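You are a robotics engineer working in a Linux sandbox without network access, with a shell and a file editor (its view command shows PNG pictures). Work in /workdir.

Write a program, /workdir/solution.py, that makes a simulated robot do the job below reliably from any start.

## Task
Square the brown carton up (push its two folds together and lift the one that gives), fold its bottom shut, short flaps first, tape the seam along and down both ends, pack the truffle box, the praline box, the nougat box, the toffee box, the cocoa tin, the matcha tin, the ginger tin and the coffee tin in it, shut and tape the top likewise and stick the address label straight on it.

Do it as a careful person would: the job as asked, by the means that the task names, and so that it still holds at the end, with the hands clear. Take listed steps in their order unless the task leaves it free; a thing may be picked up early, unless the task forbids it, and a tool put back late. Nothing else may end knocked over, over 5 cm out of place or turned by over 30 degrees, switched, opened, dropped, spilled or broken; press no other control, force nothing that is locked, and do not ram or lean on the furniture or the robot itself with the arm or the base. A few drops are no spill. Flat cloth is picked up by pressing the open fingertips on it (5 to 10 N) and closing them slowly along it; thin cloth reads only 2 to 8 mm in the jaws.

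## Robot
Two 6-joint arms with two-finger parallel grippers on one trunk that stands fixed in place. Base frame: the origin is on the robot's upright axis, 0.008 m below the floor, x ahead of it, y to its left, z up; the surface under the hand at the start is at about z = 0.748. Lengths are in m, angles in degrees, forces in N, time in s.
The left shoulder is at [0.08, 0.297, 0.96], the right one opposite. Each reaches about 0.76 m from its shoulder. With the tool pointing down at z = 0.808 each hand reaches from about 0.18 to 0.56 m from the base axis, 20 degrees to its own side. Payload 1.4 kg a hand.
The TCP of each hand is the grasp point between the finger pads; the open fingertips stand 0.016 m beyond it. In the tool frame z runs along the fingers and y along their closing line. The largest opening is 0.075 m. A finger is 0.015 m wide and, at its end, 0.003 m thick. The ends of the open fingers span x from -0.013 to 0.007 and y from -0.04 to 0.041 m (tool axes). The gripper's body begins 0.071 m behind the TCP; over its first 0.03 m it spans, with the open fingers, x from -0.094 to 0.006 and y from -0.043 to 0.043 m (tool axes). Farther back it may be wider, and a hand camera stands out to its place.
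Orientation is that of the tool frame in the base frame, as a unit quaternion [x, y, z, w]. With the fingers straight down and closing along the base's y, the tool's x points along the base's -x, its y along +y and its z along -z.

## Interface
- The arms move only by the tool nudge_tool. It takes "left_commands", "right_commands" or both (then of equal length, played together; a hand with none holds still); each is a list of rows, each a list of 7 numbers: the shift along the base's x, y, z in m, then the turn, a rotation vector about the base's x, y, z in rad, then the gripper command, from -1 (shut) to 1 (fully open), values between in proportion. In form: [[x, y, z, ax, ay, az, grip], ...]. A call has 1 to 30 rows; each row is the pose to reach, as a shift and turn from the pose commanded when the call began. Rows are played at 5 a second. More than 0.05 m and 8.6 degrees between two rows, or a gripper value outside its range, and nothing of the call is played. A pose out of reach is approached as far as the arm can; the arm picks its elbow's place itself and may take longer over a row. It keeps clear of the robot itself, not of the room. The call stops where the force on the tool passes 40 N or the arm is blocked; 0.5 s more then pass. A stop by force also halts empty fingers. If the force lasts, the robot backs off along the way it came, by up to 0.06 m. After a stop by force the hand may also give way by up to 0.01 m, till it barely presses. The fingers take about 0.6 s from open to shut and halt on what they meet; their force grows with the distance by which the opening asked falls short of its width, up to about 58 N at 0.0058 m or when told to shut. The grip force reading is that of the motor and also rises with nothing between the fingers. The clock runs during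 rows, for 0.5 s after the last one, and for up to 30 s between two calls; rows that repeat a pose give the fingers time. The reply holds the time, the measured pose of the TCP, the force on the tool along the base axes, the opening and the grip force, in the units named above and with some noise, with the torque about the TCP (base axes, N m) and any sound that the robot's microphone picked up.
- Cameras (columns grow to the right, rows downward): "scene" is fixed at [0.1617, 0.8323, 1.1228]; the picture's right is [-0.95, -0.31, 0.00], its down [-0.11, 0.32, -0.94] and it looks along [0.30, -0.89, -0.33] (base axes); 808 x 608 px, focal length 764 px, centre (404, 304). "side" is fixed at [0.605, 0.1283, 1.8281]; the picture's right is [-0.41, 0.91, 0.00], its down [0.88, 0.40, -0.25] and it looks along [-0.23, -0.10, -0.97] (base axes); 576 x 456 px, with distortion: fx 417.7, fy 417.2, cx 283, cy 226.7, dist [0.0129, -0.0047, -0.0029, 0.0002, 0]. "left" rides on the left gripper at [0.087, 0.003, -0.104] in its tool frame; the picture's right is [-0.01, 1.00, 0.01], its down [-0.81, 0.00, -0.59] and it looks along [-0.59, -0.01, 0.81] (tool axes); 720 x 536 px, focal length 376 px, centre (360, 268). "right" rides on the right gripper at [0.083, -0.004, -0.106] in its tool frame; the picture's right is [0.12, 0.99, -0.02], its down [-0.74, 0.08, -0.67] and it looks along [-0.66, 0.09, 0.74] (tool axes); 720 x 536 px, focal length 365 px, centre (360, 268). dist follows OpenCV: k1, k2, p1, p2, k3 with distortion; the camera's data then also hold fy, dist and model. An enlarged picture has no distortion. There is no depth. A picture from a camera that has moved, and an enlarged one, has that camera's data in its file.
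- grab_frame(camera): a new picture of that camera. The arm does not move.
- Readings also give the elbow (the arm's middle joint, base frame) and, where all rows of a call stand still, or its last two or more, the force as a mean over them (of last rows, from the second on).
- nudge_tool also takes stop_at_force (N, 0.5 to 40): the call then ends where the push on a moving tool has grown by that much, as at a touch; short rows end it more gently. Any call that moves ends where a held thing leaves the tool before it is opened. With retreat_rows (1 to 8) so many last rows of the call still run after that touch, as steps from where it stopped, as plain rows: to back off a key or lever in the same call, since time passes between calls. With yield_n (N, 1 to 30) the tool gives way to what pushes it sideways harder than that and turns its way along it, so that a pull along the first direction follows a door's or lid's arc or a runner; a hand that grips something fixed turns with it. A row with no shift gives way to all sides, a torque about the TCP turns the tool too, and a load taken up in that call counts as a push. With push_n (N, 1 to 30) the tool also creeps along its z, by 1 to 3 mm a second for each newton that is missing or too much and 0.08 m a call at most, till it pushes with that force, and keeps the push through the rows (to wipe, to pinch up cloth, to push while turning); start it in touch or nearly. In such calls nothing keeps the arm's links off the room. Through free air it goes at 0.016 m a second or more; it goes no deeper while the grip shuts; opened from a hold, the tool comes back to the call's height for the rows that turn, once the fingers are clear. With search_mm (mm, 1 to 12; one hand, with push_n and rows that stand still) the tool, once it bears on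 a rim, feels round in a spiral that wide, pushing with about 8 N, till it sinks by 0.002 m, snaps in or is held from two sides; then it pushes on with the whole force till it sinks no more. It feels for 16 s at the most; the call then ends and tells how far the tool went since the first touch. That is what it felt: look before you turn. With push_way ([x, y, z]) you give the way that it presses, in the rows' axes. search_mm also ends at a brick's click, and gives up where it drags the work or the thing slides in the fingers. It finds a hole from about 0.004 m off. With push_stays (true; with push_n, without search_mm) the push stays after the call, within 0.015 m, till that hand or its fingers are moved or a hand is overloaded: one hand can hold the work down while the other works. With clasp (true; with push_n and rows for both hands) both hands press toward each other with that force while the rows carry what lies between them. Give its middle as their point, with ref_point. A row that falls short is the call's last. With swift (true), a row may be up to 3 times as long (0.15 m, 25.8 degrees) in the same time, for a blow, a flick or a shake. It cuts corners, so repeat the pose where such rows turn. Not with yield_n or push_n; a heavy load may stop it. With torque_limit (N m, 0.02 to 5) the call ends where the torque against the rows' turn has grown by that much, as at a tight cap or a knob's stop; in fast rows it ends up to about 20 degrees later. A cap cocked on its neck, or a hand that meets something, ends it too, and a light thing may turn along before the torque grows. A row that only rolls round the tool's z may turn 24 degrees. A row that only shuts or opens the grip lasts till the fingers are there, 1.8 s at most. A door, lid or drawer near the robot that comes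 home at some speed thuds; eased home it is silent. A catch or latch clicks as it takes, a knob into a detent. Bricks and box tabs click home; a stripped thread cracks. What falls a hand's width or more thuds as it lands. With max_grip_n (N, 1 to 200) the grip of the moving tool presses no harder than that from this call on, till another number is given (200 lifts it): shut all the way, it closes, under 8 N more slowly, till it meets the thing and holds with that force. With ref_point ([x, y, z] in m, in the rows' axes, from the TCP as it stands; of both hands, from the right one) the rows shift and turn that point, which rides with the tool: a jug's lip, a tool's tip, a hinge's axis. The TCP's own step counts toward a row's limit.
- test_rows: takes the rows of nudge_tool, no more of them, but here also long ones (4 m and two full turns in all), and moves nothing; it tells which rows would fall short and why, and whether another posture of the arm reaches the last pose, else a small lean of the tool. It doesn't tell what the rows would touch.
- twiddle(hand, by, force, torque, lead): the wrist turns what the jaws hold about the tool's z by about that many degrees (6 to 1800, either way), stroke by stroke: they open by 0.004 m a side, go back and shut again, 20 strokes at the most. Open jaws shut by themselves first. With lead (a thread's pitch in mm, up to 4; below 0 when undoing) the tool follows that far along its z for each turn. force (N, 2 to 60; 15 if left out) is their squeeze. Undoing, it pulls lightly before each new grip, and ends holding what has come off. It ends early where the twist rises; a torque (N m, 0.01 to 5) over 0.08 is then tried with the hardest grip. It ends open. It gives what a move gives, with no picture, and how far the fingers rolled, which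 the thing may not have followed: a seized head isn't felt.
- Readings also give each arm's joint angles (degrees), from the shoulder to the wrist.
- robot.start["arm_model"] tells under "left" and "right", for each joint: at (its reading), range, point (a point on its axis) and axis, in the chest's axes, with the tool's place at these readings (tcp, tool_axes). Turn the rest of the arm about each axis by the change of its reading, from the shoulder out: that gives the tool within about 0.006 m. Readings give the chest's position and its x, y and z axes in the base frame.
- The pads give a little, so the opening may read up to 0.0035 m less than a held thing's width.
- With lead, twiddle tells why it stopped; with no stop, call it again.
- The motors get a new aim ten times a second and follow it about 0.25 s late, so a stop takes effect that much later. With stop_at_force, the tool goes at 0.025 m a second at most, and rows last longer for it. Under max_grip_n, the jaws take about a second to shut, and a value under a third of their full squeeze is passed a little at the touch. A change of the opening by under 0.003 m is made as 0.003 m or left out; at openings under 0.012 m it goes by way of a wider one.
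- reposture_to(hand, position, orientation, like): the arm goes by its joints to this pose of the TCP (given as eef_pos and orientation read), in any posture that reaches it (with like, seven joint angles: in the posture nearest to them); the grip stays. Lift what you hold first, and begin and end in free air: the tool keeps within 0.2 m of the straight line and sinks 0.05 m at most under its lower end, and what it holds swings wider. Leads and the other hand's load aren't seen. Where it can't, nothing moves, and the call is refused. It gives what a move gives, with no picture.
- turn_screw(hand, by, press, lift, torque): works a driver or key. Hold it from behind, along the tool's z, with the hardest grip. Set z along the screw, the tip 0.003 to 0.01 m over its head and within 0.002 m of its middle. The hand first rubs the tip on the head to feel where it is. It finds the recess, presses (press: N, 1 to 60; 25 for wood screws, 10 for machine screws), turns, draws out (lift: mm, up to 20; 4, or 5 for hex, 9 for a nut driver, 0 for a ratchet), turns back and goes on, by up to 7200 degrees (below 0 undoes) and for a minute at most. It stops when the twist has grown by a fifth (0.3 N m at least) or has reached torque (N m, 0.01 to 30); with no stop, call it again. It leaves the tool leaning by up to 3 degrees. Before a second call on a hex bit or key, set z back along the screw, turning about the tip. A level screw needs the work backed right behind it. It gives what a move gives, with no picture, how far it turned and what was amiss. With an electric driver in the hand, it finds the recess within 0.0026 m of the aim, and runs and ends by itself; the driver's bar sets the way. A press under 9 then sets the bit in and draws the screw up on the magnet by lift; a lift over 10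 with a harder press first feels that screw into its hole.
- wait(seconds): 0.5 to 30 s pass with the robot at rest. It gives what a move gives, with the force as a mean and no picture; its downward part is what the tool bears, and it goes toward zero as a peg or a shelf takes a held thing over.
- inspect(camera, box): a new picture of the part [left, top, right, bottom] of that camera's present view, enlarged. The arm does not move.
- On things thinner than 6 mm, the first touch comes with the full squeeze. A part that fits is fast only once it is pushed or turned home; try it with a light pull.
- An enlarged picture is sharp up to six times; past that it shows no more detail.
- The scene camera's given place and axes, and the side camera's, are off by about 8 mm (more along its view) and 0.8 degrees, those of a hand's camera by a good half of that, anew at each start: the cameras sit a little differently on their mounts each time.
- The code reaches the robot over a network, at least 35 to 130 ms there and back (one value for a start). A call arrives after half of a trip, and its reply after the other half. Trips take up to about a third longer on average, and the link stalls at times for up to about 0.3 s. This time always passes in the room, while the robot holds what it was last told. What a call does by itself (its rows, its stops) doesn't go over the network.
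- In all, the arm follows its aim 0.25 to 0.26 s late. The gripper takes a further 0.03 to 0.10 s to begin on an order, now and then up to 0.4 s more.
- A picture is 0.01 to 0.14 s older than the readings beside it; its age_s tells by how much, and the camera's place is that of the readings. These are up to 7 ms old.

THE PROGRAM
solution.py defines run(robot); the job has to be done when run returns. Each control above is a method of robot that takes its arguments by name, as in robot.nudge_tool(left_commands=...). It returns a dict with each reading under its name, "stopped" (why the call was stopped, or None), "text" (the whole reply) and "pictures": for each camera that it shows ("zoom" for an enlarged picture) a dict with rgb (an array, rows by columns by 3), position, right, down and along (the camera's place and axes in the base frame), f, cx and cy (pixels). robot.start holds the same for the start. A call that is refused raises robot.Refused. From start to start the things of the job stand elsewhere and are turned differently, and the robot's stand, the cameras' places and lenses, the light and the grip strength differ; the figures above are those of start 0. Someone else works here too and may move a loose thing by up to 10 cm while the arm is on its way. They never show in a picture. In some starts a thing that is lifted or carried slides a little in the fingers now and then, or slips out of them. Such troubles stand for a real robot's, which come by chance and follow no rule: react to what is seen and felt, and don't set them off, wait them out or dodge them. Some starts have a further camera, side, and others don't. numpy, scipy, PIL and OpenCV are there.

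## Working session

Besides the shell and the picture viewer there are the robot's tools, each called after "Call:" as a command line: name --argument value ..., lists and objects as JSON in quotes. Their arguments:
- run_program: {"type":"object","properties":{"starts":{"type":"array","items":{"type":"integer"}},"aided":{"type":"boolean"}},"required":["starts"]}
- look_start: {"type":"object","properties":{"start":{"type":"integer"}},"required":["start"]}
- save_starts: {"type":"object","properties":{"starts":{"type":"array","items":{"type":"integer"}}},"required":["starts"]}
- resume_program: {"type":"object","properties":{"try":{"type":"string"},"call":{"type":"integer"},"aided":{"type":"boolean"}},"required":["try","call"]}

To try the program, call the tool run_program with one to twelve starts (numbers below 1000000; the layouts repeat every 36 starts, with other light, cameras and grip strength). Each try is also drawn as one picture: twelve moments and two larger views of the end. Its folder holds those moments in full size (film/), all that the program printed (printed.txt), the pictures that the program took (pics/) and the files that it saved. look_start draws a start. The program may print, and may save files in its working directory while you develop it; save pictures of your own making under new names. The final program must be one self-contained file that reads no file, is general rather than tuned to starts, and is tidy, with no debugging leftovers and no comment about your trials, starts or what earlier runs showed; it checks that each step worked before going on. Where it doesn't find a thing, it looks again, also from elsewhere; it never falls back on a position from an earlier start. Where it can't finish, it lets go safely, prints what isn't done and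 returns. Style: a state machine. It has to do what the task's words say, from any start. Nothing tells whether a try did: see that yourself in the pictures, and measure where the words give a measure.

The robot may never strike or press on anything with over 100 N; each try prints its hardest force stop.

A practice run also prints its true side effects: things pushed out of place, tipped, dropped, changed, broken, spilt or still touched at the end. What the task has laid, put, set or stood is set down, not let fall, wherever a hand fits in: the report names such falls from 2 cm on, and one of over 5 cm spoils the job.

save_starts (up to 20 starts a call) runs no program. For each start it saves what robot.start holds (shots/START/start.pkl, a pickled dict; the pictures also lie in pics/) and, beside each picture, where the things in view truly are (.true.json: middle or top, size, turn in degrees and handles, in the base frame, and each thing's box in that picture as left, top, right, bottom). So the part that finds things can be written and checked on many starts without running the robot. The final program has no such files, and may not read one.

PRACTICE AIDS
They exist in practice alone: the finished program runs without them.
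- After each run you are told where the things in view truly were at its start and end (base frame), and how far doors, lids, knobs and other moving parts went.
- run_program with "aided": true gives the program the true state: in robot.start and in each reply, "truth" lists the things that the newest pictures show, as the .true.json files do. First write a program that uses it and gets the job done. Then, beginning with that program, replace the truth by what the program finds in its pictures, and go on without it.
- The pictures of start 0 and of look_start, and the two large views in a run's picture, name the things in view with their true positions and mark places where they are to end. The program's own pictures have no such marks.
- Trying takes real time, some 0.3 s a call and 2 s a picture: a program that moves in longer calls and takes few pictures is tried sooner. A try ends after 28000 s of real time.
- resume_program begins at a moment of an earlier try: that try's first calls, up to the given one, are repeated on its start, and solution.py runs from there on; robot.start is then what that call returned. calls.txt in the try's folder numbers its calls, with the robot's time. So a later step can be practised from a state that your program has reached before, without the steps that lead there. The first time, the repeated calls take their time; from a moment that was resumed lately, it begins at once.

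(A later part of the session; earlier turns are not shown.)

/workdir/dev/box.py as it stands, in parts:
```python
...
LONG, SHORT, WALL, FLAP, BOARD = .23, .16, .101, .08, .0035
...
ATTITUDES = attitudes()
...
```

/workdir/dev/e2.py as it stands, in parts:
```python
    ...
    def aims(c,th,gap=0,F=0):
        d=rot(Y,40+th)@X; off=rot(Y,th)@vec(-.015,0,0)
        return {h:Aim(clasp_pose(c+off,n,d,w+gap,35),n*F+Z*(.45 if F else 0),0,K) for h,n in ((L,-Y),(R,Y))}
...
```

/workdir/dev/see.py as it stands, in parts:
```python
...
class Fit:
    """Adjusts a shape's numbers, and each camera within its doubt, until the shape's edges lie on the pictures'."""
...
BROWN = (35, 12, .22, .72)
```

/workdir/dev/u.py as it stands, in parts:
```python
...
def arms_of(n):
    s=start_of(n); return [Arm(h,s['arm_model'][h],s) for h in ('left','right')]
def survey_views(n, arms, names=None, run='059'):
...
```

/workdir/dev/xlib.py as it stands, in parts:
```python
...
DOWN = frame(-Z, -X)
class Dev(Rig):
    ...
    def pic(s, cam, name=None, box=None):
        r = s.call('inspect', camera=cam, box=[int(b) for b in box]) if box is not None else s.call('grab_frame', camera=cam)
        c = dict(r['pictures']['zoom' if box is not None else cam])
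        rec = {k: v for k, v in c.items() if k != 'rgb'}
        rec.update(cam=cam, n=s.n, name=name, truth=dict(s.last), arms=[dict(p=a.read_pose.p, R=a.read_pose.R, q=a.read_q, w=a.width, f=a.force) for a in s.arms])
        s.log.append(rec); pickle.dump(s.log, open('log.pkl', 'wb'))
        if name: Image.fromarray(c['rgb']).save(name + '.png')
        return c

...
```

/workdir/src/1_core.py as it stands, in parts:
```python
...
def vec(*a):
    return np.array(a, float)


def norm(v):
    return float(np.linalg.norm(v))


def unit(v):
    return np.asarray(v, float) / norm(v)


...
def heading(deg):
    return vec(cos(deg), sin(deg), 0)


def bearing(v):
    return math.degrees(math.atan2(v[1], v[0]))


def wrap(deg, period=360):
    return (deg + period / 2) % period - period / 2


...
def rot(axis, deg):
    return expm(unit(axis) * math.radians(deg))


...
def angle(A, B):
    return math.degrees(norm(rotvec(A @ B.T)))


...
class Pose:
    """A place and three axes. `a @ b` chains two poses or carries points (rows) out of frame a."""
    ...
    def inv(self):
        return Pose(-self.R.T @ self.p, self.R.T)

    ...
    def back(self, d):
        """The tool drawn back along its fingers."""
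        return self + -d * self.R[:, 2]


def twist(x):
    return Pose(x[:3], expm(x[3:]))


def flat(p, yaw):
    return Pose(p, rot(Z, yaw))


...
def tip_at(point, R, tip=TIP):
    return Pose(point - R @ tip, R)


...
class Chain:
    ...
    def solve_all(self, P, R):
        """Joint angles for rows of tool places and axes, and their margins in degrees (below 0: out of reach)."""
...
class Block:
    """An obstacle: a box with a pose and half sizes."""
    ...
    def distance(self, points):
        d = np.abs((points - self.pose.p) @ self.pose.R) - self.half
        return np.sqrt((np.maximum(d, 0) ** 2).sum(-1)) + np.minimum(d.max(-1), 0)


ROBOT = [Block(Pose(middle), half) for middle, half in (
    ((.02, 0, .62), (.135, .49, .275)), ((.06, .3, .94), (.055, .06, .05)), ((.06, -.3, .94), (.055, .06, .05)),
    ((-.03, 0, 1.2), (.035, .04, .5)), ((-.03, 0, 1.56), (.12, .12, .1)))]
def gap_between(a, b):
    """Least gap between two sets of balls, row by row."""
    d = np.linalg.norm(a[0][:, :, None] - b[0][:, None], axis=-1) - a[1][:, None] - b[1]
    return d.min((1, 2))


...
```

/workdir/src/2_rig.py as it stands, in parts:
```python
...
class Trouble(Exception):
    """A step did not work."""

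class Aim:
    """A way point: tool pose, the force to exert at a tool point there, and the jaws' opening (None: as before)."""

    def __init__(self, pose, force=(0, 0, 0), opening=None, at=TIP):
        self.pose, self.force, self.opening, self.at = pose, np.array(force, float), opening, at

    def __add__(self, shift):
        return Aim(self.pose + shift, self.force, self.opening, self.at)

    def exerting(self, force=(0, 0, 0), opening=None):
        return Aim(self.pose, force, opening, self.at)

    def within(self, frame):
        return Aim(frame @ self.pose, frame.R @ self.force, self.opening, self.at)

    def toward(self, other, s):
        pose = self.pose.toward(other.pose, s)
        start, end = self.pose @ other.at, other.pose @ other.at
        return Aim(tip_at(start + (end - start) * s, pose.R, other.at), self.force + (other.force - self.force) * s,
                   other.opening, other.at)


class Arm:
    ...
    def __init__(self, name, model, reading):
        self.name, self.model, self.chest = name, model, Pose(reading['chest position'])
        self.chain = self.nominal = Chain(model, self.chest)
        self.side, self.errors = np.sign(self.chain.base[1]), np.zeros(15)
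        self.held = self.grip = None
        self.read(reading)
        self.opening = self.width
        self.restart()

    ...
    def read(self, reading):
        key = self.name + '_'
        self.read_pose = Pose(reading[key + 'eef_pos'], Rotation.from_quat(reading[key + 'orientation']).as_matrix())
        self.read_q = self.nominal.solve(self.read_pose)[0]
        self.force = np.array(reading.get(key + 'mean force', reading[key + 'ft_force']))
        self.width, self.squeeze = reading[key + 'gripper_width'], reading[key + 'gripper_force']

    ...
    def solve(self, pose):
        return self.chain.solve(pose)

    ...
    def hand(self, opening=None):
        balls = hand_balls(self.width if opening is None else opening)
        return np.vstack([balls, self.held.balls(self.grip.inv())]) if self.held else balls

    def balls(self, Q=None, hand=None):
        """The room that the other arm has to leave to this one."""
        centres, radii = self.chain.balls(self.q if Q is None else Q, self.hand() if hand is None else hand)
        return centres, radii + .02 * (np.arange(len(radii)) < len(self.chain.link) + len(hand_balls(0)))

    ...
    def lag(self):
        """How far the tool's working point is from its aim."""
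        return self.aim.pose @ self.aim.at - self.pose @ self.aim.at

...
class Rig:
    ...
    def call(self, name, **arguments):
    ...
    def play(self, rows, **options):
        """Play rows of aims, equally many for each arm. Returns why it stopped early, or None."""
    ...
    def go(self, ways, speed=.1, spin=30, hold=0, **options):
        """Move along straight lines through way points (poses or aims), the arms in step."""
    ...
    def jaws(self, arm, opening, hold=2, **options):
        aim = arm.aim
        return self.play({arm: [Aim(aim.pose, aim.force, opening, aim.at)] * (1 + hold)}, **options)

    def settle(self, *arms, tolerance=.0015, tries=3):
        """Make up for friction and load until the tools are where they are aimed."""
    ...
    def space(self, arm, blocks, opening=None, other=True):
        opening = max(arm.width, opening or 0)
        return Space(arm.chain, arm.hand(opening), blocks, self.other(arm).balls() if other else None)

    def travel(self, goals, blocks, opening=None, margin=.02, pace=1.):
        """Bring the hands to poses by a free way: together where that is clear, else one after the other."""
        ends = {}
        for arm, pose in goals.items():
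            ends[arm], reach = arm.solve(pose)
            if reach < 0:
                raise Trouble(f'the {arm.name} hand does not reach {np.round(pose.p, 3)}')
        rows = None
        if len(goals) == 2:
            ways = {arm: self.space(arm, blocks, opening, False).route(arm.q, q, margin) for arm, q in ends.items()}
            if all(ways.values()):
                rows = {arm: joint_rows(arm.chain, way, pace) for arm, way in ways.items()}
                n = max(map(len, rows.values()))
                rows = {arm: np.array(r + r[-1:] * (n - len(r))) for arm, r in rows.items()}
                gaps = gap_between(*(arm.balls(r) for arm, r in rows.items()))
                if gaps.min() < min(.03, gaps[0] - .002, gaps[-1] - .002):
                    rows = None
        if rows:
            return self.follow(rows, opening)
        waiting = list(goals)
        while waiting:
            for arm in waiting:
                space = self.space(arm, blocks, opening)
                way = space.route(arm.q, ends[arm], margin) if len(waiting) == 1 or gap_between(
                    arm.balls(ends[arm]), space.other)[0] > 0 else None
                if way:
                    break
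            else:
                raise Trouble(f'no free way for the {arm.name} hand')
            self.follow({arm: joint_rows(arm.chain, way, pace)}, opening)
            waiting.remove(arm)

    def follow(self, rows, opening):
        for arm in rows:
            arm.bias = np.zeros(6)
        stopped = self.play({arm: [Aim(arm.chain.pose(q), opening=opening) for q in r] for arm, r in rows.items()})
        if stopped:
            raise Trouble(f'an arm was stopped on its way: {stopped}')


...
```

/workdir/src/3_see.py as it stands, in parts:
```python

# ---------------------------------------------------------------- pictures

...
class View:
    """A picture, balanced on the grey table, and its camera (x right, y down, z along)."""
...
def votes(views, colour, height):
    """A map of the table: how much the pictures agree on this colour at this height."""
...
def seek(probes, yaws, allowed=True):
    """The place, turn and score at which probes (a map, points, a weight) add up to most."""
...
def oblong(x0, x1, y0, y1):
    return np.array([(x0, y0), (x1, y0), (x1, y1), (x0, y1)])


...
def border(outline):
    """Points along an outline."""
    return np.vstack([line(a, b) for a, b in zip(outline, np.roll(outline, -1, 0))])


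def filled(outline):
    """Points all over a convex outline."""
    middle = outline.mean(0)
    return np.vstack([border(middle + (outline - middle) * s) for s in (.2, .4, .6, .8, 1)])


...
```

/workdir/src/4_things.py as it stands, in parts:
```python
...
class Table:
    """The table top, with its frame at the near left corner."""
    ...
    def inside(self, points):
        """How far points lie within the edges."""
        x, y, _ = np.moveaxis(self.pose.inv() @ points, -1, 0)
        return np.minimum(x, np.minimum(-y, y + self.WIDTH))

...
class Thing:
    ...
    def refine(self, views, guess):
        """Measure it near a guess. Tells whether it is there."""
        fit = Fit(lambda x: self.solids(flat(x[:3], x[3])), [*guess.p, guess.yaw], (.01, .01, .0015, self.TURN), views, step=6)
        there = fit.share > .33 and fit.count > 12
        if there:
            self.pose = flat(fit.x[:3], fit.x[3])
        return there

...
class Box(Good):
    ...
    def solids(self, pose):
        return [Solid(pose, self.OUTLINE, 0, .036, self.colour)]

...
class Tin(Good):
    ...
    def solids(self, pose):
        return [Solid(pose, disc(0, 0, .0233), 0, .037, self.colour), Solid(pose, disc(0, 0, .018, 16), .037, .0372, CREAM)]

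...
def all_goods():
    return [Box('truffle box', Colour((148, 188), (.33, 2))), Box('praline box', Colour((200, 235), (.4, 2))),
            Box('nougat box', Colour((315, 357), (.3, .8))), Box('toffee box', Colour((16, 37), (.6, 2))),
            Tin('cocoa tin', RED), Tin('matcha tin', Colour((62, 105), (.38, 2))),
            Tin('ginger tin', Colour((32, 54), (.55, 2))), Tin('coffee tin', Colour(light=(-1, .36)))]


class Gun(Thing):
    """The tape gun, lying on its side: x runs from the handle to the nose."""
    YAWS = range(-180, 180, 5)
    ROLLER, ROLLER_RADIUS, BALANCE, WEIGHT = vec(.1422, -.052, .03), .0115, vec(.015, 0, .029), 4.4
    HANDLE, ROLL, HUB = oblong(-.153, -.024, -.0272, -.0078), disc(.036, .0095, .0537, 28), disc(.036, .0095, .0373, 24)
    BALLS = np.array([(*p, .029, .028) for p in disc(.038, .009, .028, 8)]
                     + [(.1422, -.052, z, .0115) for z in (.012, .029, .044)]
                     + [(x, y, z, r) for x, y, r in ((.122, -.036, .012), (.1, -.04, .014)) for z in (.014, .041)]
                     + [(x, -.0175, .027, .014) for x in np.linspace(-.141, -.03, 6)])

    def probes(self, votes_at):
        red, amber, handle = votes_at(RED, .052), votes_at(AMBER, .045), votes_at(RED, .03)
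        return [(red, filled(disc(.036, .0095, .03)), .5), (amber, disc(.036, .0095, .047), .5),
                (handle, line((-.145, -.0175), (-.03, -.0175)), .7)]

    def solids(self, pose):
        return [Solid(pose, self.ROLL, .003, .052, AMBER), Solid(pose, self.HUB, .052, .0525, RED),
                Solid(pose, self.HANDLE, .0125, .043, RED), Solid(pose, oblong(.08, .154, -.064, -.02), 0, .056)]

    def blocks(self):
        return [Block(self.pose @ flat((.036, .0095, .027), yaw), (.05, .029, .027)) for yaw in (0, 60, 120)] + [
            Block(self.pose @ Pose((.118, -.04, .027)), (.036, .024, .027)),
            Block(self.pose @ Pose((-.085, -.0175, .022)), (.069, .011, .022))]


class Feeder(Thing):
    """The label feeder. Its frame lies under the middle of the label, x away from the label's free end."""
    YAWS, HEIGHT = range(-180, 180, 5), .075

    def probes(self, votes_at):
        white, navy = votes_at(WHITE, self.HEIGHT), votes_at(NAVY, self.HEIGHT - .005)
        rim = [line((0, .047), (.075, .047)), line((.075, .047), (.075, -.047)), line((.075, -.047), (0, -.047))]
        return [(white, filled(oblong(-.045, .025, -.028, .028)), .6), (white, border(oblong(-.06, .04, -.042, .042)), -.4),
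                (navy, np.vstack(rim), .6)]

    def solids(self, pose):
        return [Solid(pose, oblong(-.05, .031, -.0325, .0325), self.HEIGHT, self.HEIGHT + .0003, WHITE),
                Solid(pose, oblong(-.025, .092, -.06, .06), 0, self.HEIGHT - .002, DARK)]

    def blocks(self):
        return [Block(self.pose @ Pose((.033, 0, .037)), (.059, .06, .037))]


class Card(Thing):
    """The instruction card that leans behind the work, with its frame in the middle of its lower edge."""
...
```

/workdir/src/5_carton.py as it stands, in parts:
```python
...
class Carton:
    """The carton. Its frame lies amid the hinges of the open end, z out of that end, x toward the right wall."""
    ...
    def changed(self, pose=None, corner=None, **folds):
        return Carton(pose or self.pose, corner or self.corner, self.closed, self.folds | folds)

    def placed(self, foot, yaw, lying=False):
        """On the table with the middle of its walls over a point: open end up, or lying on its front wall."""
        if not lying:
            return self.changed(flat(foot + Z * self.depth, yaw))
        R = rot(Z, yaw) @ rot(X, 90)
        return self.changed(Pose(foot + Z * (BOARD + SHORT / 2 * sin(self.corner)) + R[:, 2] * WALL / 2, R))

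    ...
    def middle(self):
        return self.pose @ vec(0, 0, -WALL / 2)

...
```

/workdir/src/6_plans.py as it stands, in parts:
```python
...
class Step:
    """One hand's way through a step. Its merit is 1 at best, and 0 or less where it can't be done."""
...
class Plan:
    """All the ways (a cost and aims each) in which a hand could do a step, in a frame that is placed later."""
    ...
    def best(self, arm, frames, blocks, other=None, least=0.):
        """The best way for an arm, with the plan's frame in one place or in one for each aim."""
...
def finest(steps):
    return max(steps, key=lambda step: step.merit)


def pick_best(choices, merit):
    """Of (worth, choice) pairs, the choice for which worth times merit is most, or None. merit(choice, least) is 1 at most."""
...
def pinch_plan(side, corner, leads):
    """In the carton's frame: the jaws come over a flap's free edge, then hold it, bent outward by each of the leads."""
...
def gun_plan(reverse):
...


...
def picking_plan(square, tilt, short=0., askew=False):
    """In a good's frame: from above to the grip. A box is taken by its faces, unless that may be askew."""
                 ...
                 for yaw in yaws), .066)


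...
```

```bash
cd /workdir; cat > src/7_cell.py <<'E'


# ---------------------------------------------------------------- knowing where things are

TABLE_ABOUT = .745


def check(condition, trouble):
    if not condition:
        raise Trouble(trouble)


def spread(Q, first, count):
    """So many postures that differ most from each other, in a short order."""
    chosen = [first]
    for _ in range(count):
        chosen.append(Q[np.min([np.linalg.norm((Q - q) * (1, 1, 1, 1, 1.3, .6), axis=1) for q in chosen], 0).argmax()])
    order = [chosen.pop(0)]
    while chosen:
        order.append(chosen.pop(int(np.argmin([np.abs(q - order[-1]).max() for q in chosen]))))
    return order[1:]


def raised(arm, yaw, lean=0, out=.27, z=1.):
    """A pose well above the table, at a bearing from the arm's base."""
    return Pose(vec(*arm.chain.base[:2], z) + heading(yaw) * out, rot(Z, yaw) @ rot(Y, -lean) @ DOWN)


class Cell(Rig):
    """The robot, with what it has seen of the things around it."""

    def __init__(self, robot):
        super().__init__(robot, robot.start['arm_model'])
        self.goods, self.gun, self.feeder, self.card = all_goods(), Gun('tape gun'), Feeder('label feeder'), Card('card')
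        self.table, self.carton, self.scene_error = None, None, np.zeros(6)
        self.mounts = {arm: View(robot.start['pictures'][arm.name], [], arm).mount for arm in self.arms}

    def loose(self):
        """The things that stand on the table and may be put elsewhere."""
        things = [good for good in self.goods if not good.packed] + [self.gun]
        return [thing for thing in things if thing.pose and thing not in (self.left.held, self.right.held)]

    def fixed(self):
        return [block for thing in (self.table, self.feeder, self.card) if thing.pose for block in thing.blocks()]

    def blocks(self, *without):
        return self.fixed() + [block for thing in self.loose() + [self.carton] if thing not in without for block in thing.blocks()]

    def look(self, arm=None):
        """A new picture from a hand's camera, or from the scene camera."""
        camera = arm.name if arm else 'scene'
        view = View(self.call('grab_frame', camera=camera)['pictures'][camera], self.arms, arm)
        if not arm:
            view.pose = view.given @ twist(self.scene_error)
        return view

    def viewpoints(self, arm, target, distances, blocks, steep=.5):
        """Postures in which the hand's camera sees a point over its fingers."""
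        mount = self.mounts[arm]
        sight = mount.R @ unit(vec(0, -.25, 1))
        R = ATTITUDES[(ATTITUDES @ sight)[:, 2] < -steep]
        P = np.vstack([target - R @ (mount.p + sight * distance) for distance in distances])
        Q, margin = arm.chain.solve_all(P, np.tile(R, (len(distances), 1, 1)))
        Q = Q[margin > 10]
        Q = Q[self.space(arm, blocks, Arm.FULL, False).gaps(Q) > .018] if len(Q) else Q
        check(len(Q), f'the {arm.name} hand finds no place to look from')
        return Q

    def overview(self):
        """Pictures of the whole table."""
        views, low = [], [Block(Pose((.6, 0, TABLE_ABOUT)), (.45, .9, .11))]
        for how in [(yaw, 0, .3, 1.) for yaw in (35, 0, -35)] + [(yaw, 15, .32, 1.08) for yaw in (-30, -5, 25)]:
            self.travel({arm: raised(arm, *how) for arm in self.arms}, low, Arm.FULL)
            views += [self.look(arm) for arm in self.arms]
        return views + [self.look()], low

    def calibrate(self):
        """Find the flat carton, look at it from many postures and work out the errors of arms and cameras from that."""
        views, low = self.overview()
        brown, sheet = votes(views, BROWN, TABLE_ABOUT), oblong(-1, 1, -1, 1) * (LONG + SHORT, WALL + 2 * FLAP) / 2
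        place, yaw, score = seek([(brown, filled(sheet * .95), 1), (brown, border(sheet * 1.12), -.5)], range(-150, -29, 3))
        check(score > .5, 'the flat carton is not in sight')
        low += [Block(Pose((place[0] + .37, 0, .9)), (.2, .6, .17)), Block(Pose((.5, 0, 1)), (.5, .015, .5))]
        tours = [spread(self.viewpoints(arm, place + vec(0, arm.side * .06, TABLE_ABOUT), (.26, .31, .36), low, .55), arm.q, 8)
                 for arm in self.arms]
        for postures in zip(*tours):
            self.travel({arm: arm.chain.pose(q) for arm, q in zip(self.arms, postures)}, low[:2])
            views += [self.look(arm) for arm in self.arms]

        def cameras(x):
            errors = dict(zip(self.arms, x[4:34].reshape(2, -1)))
            return [v.arm.camera(v.read_q, v.mount, errors[v.arm]) if v.arm else v.given @ twist(x[34:]) for v in views]

        flat_carton, doubt = Carton(corner=2), np.r_[np.radians([1, .7, .7, 2, 2, 3]), np.repeat([.007, .004, .007], 3)]
        fit = Fit(lambda x: flat_carton.placed(x[:3], x[3], True).solids(), np.r_[place[:2], TABLE_ABOUT, yaw, np.zeros(36)],
                  np.r_[.03, .03, .015, 5, doubt, doubt, .006, .006, [.012] * 4], views, (45, 30, 18, 10, 6, 4, 3), 16, cameras)
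        check(fit.share > .5, 'the pictures of the flat carton do not agree')
        for arm, errors in zip(self.arms, fit.x[4:34].reshape(2, -1)):
            arm.calibrate(errors)
        for view, pose in zip(views, cameras(fit.x)):
            view.pose = pose
        self.scene_error, self.carton = fit.x[34:], flat_carton.placed(fit.x[:3], fit.x[3], True)
        self.table = Table(views, fit.x[2])
        return views

    def find(self, thing, views):
        allowed = self.table.inside(CELLS) > -.03
        for other in self.loose():
            if other is not thing and isinstance(thing, Good):
                allowed &= np.min([block.distance(CELLS + Z * (self.table.z + .02)) for block in other.blocks()], 0) > .012
        return thing.find(views, self.table.z, allowed)

    def search(self, thing, arm, around):
        """Look for a thing from several sides."""
        views = []
        for q in spread(self.viewpoints(arm, around, (.32, .4), self.blocks()), arm.q, 4):
            self.move(arm, arm.chain.pose(q), Arm.FULL)
            views += [self.look(arm)] + [self.look()] * (not views)
            if len(views) > 2 and self.find(thing, views):
                return
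        raise Trouble(f'the {thing.name} is not to be found')

    def confirm(self, thing, arm):
        """Measure a thing from the hand that is about to take it. Returns how it lies against where it was thought to."""
        thought = thing.pose
        if not thing.refine([self.look(arm)], thought):
            self.search(thing, arm, thought.p)
            raise Moved(f'the {thing.name} was not where it had been')
        if norm(thing.pose.p - thought.p) > .015 or angle(thing.pose.R, thought.R) > 12:
            raise Moved(f'the {thing.name} has shifted')
        return thing.pose @ thought.inv()

    def fit_carton(self, views, guess):
        """The carton near a guess, and the share of its edges that the pictures bear out."""
        def carton(x):
            return guess.changed(None, x[4], **dict(zip(guess.folds, x[5:]))).placed(x[:3], x[3], guess.lying)

        fit = Fit(lambda x: carton(x).solids(), [*guess.middle[:2], self.table.z, guess.pose.yaw, guess.corner, *guess.folds.values()],
                  [.02, .02, .002, 8, .01 if guess.closed else 12, 6, 6, 6, 6], views, (36, 24, 16, 10, 6, 4, 3))
        return fit.share, carton(fit.x)

    def seek_carton(self, views):
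        """Guesses of the carton anywhere on the table, standing or lying."""
        carton, guesses = self.carton, []
        for lying, corner in ((False, 90), (True, 90)) if carton.closed else ((False, 75), (True, 75), (True, 35), (True, 3)):
            model = carton.changed(None, corner).placed(vec(0, 0, 0), 0, lying)
            high = model.points().max(0)
            brown, outline = votes(views, BROWN, self.table.z + high[2] * .6), oblong(-1, 1, -1, 1) * high[:2]
            for yaws in np.arange(-180, 0, 6).reshape(3, -1):
                place, yaw, _ = seek([(brown, filled(outline * .85), 1), (brown, border(outline * 1.2), -.5)], yaws,
                                     self.table.inside(CELLS) > 0)
                guesses.append(model.placed(place + Z * self.table.z, carton.pose.yaw + wrap(yaw - carton.pose.yaw, 180), lying))
        return guesses

    def see_carton(self, *others):
        """Look at the carton from both sides and measure it, beginning at the thought state and at other likely ones."""
        target, arms = self.carton.points().mean(0), [arm for arm in self.arms if not arm.held]
        blocks = self.blocks() + [Block(Pose((.5, np.clip(target[1], -.08, .08), 1)), (.5, .03, .5))]
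        for outward in (-5, 20):
            goals = {}
            for arm in arms:
                Q, usual = self.viewpoints(arm, target, (.36, .42), blocks), arm.solve(raised(arm, arm.side * outward, 20, .3, 1.1))[0]
                goals[arm] = arm.chain.pose(Q[np.linalg.norm((Q - usual) * (2, 1, 1, 1, 1, .5), axis=1).argmin()])
            self.travel(goals, self.blocks(), Arm.FULL)
            views = [self.look(arm) for arm in arms] + [self.look()]
            fits = [self.fit_carton(views, guess) for guess in (self.carton, *others)]
            if max(share for share, _ in fits) < .55:
                fits += [self.fit_carton(views, guess) for guess in self.seek_carton(views)]
            share, carton = max(fits, key=lambda fit: fit[0])
            if share > .42:
                self.carton = carton
                return carton
        raise Trouble('the carton is not to be made out')

    def confirm_carton(self):
        """With the hands where they are, make sure that the carton has stayed in its place."""
        views = [self.look(arm) for arm in self.arms if not arm.held] + [self.look()]
        share, carton = self.fit_carton(views, self.carton)
        if share < .3 or np.abs(carton.points() - self.carton.points())[:, :2].max() > .014:
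            raise Moved('the carton has shifted')

    def move(self, arm, pose, opening=None, swept=None):
        """Bring one hand to a pose. The other one makes way if it is idle."""
        other, goals = self.other(arm), {arm: pose}
        swept = swept or arm.balls(arm.solve(pose)[0], arm.hand(opening))
        if not other.busy and gap_between(swept, other.balls())[0] < .02:
            goals[other] = raised(other, other.side * 35)
        self.travel(goals, self.blocks(), {arm: opening})

    def approach(self, *steps, opening=None):
        """Bring hands to where their steps begin."""
        if len(steps) == 1:
            self.move(steps[0].arm, steps[0].aims[0].pose, opening, steps[0].swept)
        else:
            self.travel({step.arm: step.aims[0].pose for step in steps}, self.blocks(), opening)
        self.settle(*(step.arm for step in steps))
E
python3 - <<'E'
s=open('src/2_rig.py').read()
s=s.replace('''class Aim:''','''class Moved(Trouble):
    """A thing is not where it was thought to be."""


class Aim:''')
s=s.replace("        self.held = self.grip = None\n","        self.held, self.grip, self.busy = None, None, False\n")
s=s.replace('''        stopped = self.play({arm: [Aim(arm.chain.pose(q), opening=opening) for q in r] for arm, r in rows.items()})''','''        openings = opening if isinstance(opening, dict) else dict.fromkeys(rows, opening)
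        stopped = self.play({arm: [Aim(arm.chain.pose(q), opening=openings.get(arm)) for q in r] for arm, r in rows.items()})''')
s=s.replace('''        ends = {}
        for arm, pose in goals.items():''','''        ends, openings = {}, opening if isinstance(opening, dict) else dict.fromkeys(goals, opening)
        for arm, pose in goals.items():''')
s=s.replace("self.space(arm, blocks, opening, False).route","self.space(arm, blocks, openings.get(arm), False).route").replace("return self.follow(rows, opening)","return self.follow(rows, openings)").replace("                space = self.space(arm, blocks, opening)\n","                space = self.space(arm, blocks, openings.get(arm))\n").replace("way, pace)}, opening)","way, pace)}, openings)")
s=s.replace("def follow(self, rows, opening):","def follow(self, rows, openings):").replace("        openings = opening if isinstance(opening, dict) else dict.fromkeys(rows, opening)\n","")
open('src/2_rig.py','w').write(s)
E
cat > src/8_moving.py <<'E'


# ---------------------------------------------------------------- moving things about

def gap_to(points, radii, blocks):
    return min((block.distance(points) - radii).min() for block in blocks)


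def zone_of(*parts):
    """Balls (x, y, z, radius) for the room that cartons and steps take."""
    return np.vstack([np.column_stack([part.swept[0][0], part.swept[1] - .02]) if isinstance(part, Step)
                      else np.pad(part.points(), ((0, 0), (0, 1)), constant_values=.008) for part in parts])


def between(a, b, share, lift=0.):
    """The carton part of the way from one rest to another, with its lowest edge so high over the table."""
    yaw, roll = a.pose.yaw + wrap(b.pose.yaw - a.pose.yaw) * share, 90 * (a.lying + (int(b.lying) - a.lying) * share)
    carton = a.changed(tip_at(a.middle + (b.middle - a.middle) * share, rot(Z, yaw) @ rot(X, roll), vec(0, 0, -WALL / 2)))
    return a.changed(carton.pose + Z * (a.foot[2] + lift - carton.foot[2]))


class Mover(Cell):
    """Takes, carries and puts down the goods, the gun and the carton."""

    def grid(self, xs, ys, step=.02):
        points = np.array([(x, y, self.table.z) for x in np.arange(*xs, step) for y in np.arange(*ys, step)])
        return points[self.table.inside(points) > 0]

    def surroundings(self):
        """What the carton and the hands have to keep clear of; the goods can be put aside."""
        return self.fixed() + (self.gun.blocks() if self.gun in self.loose() and self.gun_turned() else [])

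    def room_for(self, carton):
        points = carton.points()
        return min((self.table.inside(points).min() + .035) / .04, gap_to(points, 0, self.surroundings()[1:] + ROBOT) / .025, 1)

    def in_the_way(self, zone):
        return [thing for thing in self.loose() if gap_to(zone[:, :3], zone[:, 3], thing.blocks()) < .008]

    def make_room(self, zone):
        """Put aside whatever stands in a zone. Tells whether there was any."""
        things = self.in_the_way(zone)
        for thing in sorted(things, key=lambda thing: norm(thing.pose.p - self.left.chain.base)):
            if thing is self.gun:
                self.turn_gun(zone)
            else:
                self.shift_good(thing, zone)
        return bool(things)

    def take(self, thing, step, opening, widths, force):
        arm = step.arm
        self.approach(step, opening=opening)
        slip = self.confirm(thing, arm)
        above, there = (aim.within(slip) for aim in step.aims)
        self.go({arm: [above, there]}, speed=.07, hold=1)
        self.settle(arm, tries=2)
        check(norm(arm.lag()) < .007, f'the hand does not get down to the {thing.name}')
        self.jaws(arm, 0, hold=5, max_grip_n=force)
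        check(widths[0] < arm.width < widths[1], f'the {thing.name} is not in the jaws')
        arm.held, arm.grip = thing, thing.pose.inv() @ there.pose
        self.go({arm: above}, speed=.06, hold=1)
        check(arm.width > widths[0], f'the {thing.name} slipped from the jaws')

    def lower(self, step):
        """Bring what a hand holds down along a step, until it rests."""
        arm = step.arm
        self.approach(step)
        self.go({arm: [*step.aims[1:-1], step.aims[-1] + Z * .007]}, speed=.08, hold=1)
        self.settle(arm, tries=2)
        self.go({arm: step.aims[-1].exerting(-Z * (arm.held.WEIGHT + .8))}, speed=.03, hold=1)

    def release(self, arm, opening):
        thing, pose = arm.held, arm.pose @ arm.grip.inv()
        thing.pose, arm.held = flat((*pose.p[:2], self.table.z), pose.yaw), None
        self.go({arm: arm.aim.exerting(opening=opening)}, hold=3)

    def put_down(self, step, opening):
        self.lower(step)
        self.release(step.arm, opening)
        self.go({step.arm: step.aims[0]})

    # the goods

    def picking(self, good, tilt, short=0., askew=False, least=0.):
        return picking_plan(isinstance(good, Box), tilt, short, askew).best(self.left, good.pose, self.blocks(good), None, least)

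    def take_good(self, good, step):
        self.take(good, step, .064 if isinstance(good, Tin) or abs(wrap(bearing(step.aims[1].pose.R[:, 1]) - good.pose.yaw, 90)) < 5 else Arm.FULL, (.036, .068), 10)

    def shift_good(self, good, zone=np.zeros((0, 4))):
        """Put a good where it is handy and out of the way."""
        grips = [(1 - tilt / 100 - short * 15, (tilt, short)) for tilt in (0, 15, 30, 40, 48, 53, 57) for short in (0, .008, .015)]
        grip = pick_best(grips, lambda grip, least: self.picking(good, *grip, True, least).merit)
        check(grip, f'the hand cannot get at the {good.name}')
        self.take_good(good, self.picking(good, *grip, True))
        self.set_good_aside(zone)

    def set_good_aside(self, zone=np.zeros((0, 4))):
        arm, blocks, spots = self.left, self.blocks(), self.grid((.2, .66), (-.1, .75), .015)
        far = np.linalg.norm((spots - arm.chain.base)[:, :2], axis=1)
        free = np.min([block.distance(spots + Z * .02) for block in blocks[1:] + ROBOT], 0)
        worth = np.minimum(np.minimum((free - .036) / .03, (self.table.inside(spots) - .03) / .02), self.apart(spots + Z * .02, zone, .042))
        worth = np.minimum(worth, 1) * (1 - np.abs(far - .36) * 2.5) * np.clip(self.apart(spots + Z * .02, self.reserved, .03), .4, 1)
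        plan = Plan([(0, [Aim(flat((0, 0, z), yaw) @ arm.grip) for z in (.05, 0)]) for yaw in range(0, 360, 15)], .064)
        spot = pick_best(zip(worth, spots), lambda spot, least: plan.best(arm, Pose(spot), blocks, None, least).merit)
        check(spot is not None, f'there is no room to put the {arm.held.name} aside')
        self.put_down(plan.best(arm, Pose(spot), blocks), min(arm.width + .018, Arm.FULL))

    def apart(self, points, zone, radius):
        """1 where balls about these points keep well clear of a zone, 0 where they touch it."""
        low = zone[zone[:, 2] - zone[:, 3] < self.table.z + .1]
        gaps = np.full(points.shape[:-1], 1.)
        for ball in low:
            gaps = np.minimum(gaps, np.linalg.norm(points - ball[:3], axis=-1) - ball[3] - radius)
        return np.minimum(gaps / .025, 1)

    # the tape gun

    def gun_step(self, pose, reverse):
        return gun_plan(reverse).best(self.right, pose, self.blocks(self.gun))

    def gun_turned(self):
        """Whether the gun lies so that it can be taken the way it is needed for taping."""
        return gun_plan(True).best(self.right, self.gun.pose, self.fixed()).merit > .15

    def take_gun(self, reverse):
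        step = self.gun_step(self.gun.pose, reverse)
        check(step.merit > 0, 'the hand cannot get at the tape gun')
        self.take(self.gun, step, .045, (.012, .03), 200)

    def gun_spot(self, zone, grips):
        """A free place for the gun in which the hand reaches it with these grips."""
        blocks, gun, choices = self.blocks(self.gun)[1:] + ROBOT, self.gun, []
        handles = self.grid((.16, .6), (-.8, .1), .015)
        for yaw in range(-180, 180, 8):
            R = rot(Z, yaw)
            places = handles - R @ vec(-.03, 0, 0)
            reach = np.min([self.right.chain.solve_all(places + R @ grip.p + Z * z, np.tile(R @ grip.R, (len(places), 1, 1)))[1]
                            for grip in map(gun_grip, grips) for z in (0, .06)], 0)
            places, reach = places[reach > 4], reach[reach > 4]
            centres = places[:, None] + gun.BALLS[:, :3] @ R.T
            free = np.min([(block.distance(centres) - gun.BALLS[:, 3]).min(1) for block in blocks], 0)
            worth = np.min([np.minimum(reach / 16, 1), (free - .004) / .02, (self.table.inside(centres[:, :15]).min(1) + .01) / .03,
                            self.apart(centres, zone, gun.BALLS[:, 3] + .01).min(1)], 0)
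            worth *= np.clip(self.apart(centres, self.reserved, gun.BALLS[:, 3] + .01).min(1), .2, 1)
            worth *= 1 - np.linalg.norm(places - self.gun_home.p, axis=1) * .4 - (places[:, 1] + .8) * .4
            choices += [(w, Pose(place, R)) for w, place in zip(worth, places) if w > 0]
        return pick_best(choices, lambda pose, _: min(self.gun_step(pose, reverse).merit for reverse in grips))

    def turn_gun(self, zone=np.zeros((0, 4))):
        """Lay the gun where it can be taken either way round, or at least out of the way."""
        spot = self.gun_spot(zone, (False, True)) or self.gun_spot(zone, (False,))
        check(spot, 'there is no room to lay the tape gun')
        self.take_gun(False)
        self.lay_gun(spot)

    def lay_gun(self, pose):
        arm = self.right
        self.put_down(Step(1, arm, [Aim(pose @ arm.grip + Z * z) for z in (.045, 0)], arm.hand()), .045)

    # the carton

    def carrying(self, carton, goal, least=0.):
        """The best pinch of a flap by which the carton gets to a goal, and the carton on that way."""
        leads = (20, 20, 20, 20, 16, 10, 0) if carton.lying else (0,) * 5
        shares = np.linspace(0, 1, len(leads))
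        stages = [between(carton, goal, share, .008 * carton.lying * (0 < share < 1)) for share in shares]
        blocks, frames = self.surroundings(), [stage.pose for stage in stages[:1] + stages]
        room = min(min(gap_to(stage.points(), 0, blocks[1:] + ROBOT) for stage in stages[1:]) / .015, 1)
        if room <= least:
            return Step(), stages
        step = finest(pinch_plan(side, round(carton.corner), leads).best(arm, frames, blocks, None, least)
                      for arm in self.arms for side in (('back',) if carton.lying else SIDES + ENDS * carton.closed)
                      if abs(carton.folds[side]) < 25)
        step.merit = min(step.merit, room)
        return step, stages

    def goal_toward(self, carton, target):
        """Where to stand the carton next: at the target if one carry gets it there, else as near as can be."""
        choices = [(1 - abs(wrap(yaw - carton.pose.yaw)) / 900, (target.foot, yaw)) for yaw in (target.pose.yaw, target.pose.yaw + 180)]
        choices += [(.45 - norm(foot - target.foot) - abs(wrap(yaw - target.pose.yaw, 180)) / 500, (foot, yaw))
                    for foot in self.grid((.28, .58), (-.2, .2), .04) for yaw in carton.pose.yaw + np.arange(-60, 61, 20)]

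        def merit(choice, least):
            goal = carton.placed(*choice)
            room = self.room_for(goal)
            return room if room <= least else min(room, self.carrying(carton, goal, least)[0].merit)

        choice = pick_best(choices, merit)
        return choice and carton.placed(*choice)

    def pinch(self, *steps):
        self.approach(*steps, opening=.045)
        self.confirm_carton()
        self.go({step.arm: step.aims[1] for step in steps}, speed=.06, hold=1)
        self.settle(*(step.arm for step in steps), tolerance=.003)
        for step in steps:
            self.jaws(step.arm, 0, hold=4, max_grip_n=200)
            check(step.arm.width < .008, 'the flap is not in the jaws')

    def unpinch(self, *arms):
        self.go({arm: arm.aim.exerting(opening=.035) for arm in arms}, hold=3)
        self.go({arm: arm.aim.pose.back(.025) + Z * .02 for arm in arms}, speed=.06)

    def carry_toward(self, target):
        """Take the carton by a flap and stand it at the target, or nearer to it."""
        goal = self.goal_toward(self.carton, target)
        check(goal, 'the hands cannot carry the carton from where it is')
        step, stages = self.carrying(self.carton, goal)
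        self.make_room(zone_of(step, *stages[1:]))
        self.pinch(step)
        self.carton = goal
        stopped = self.go({step.arm: step.aims[2:]}, speed=.07, spin=20, hold=2)
        self.settle(step.arm, tolerance=.004, tries=1)
        self.unpinch(step.arm)
        check(not stopped, f'the carton was not carried all the way: {stopped}')
E
```

```text
(no output)
```

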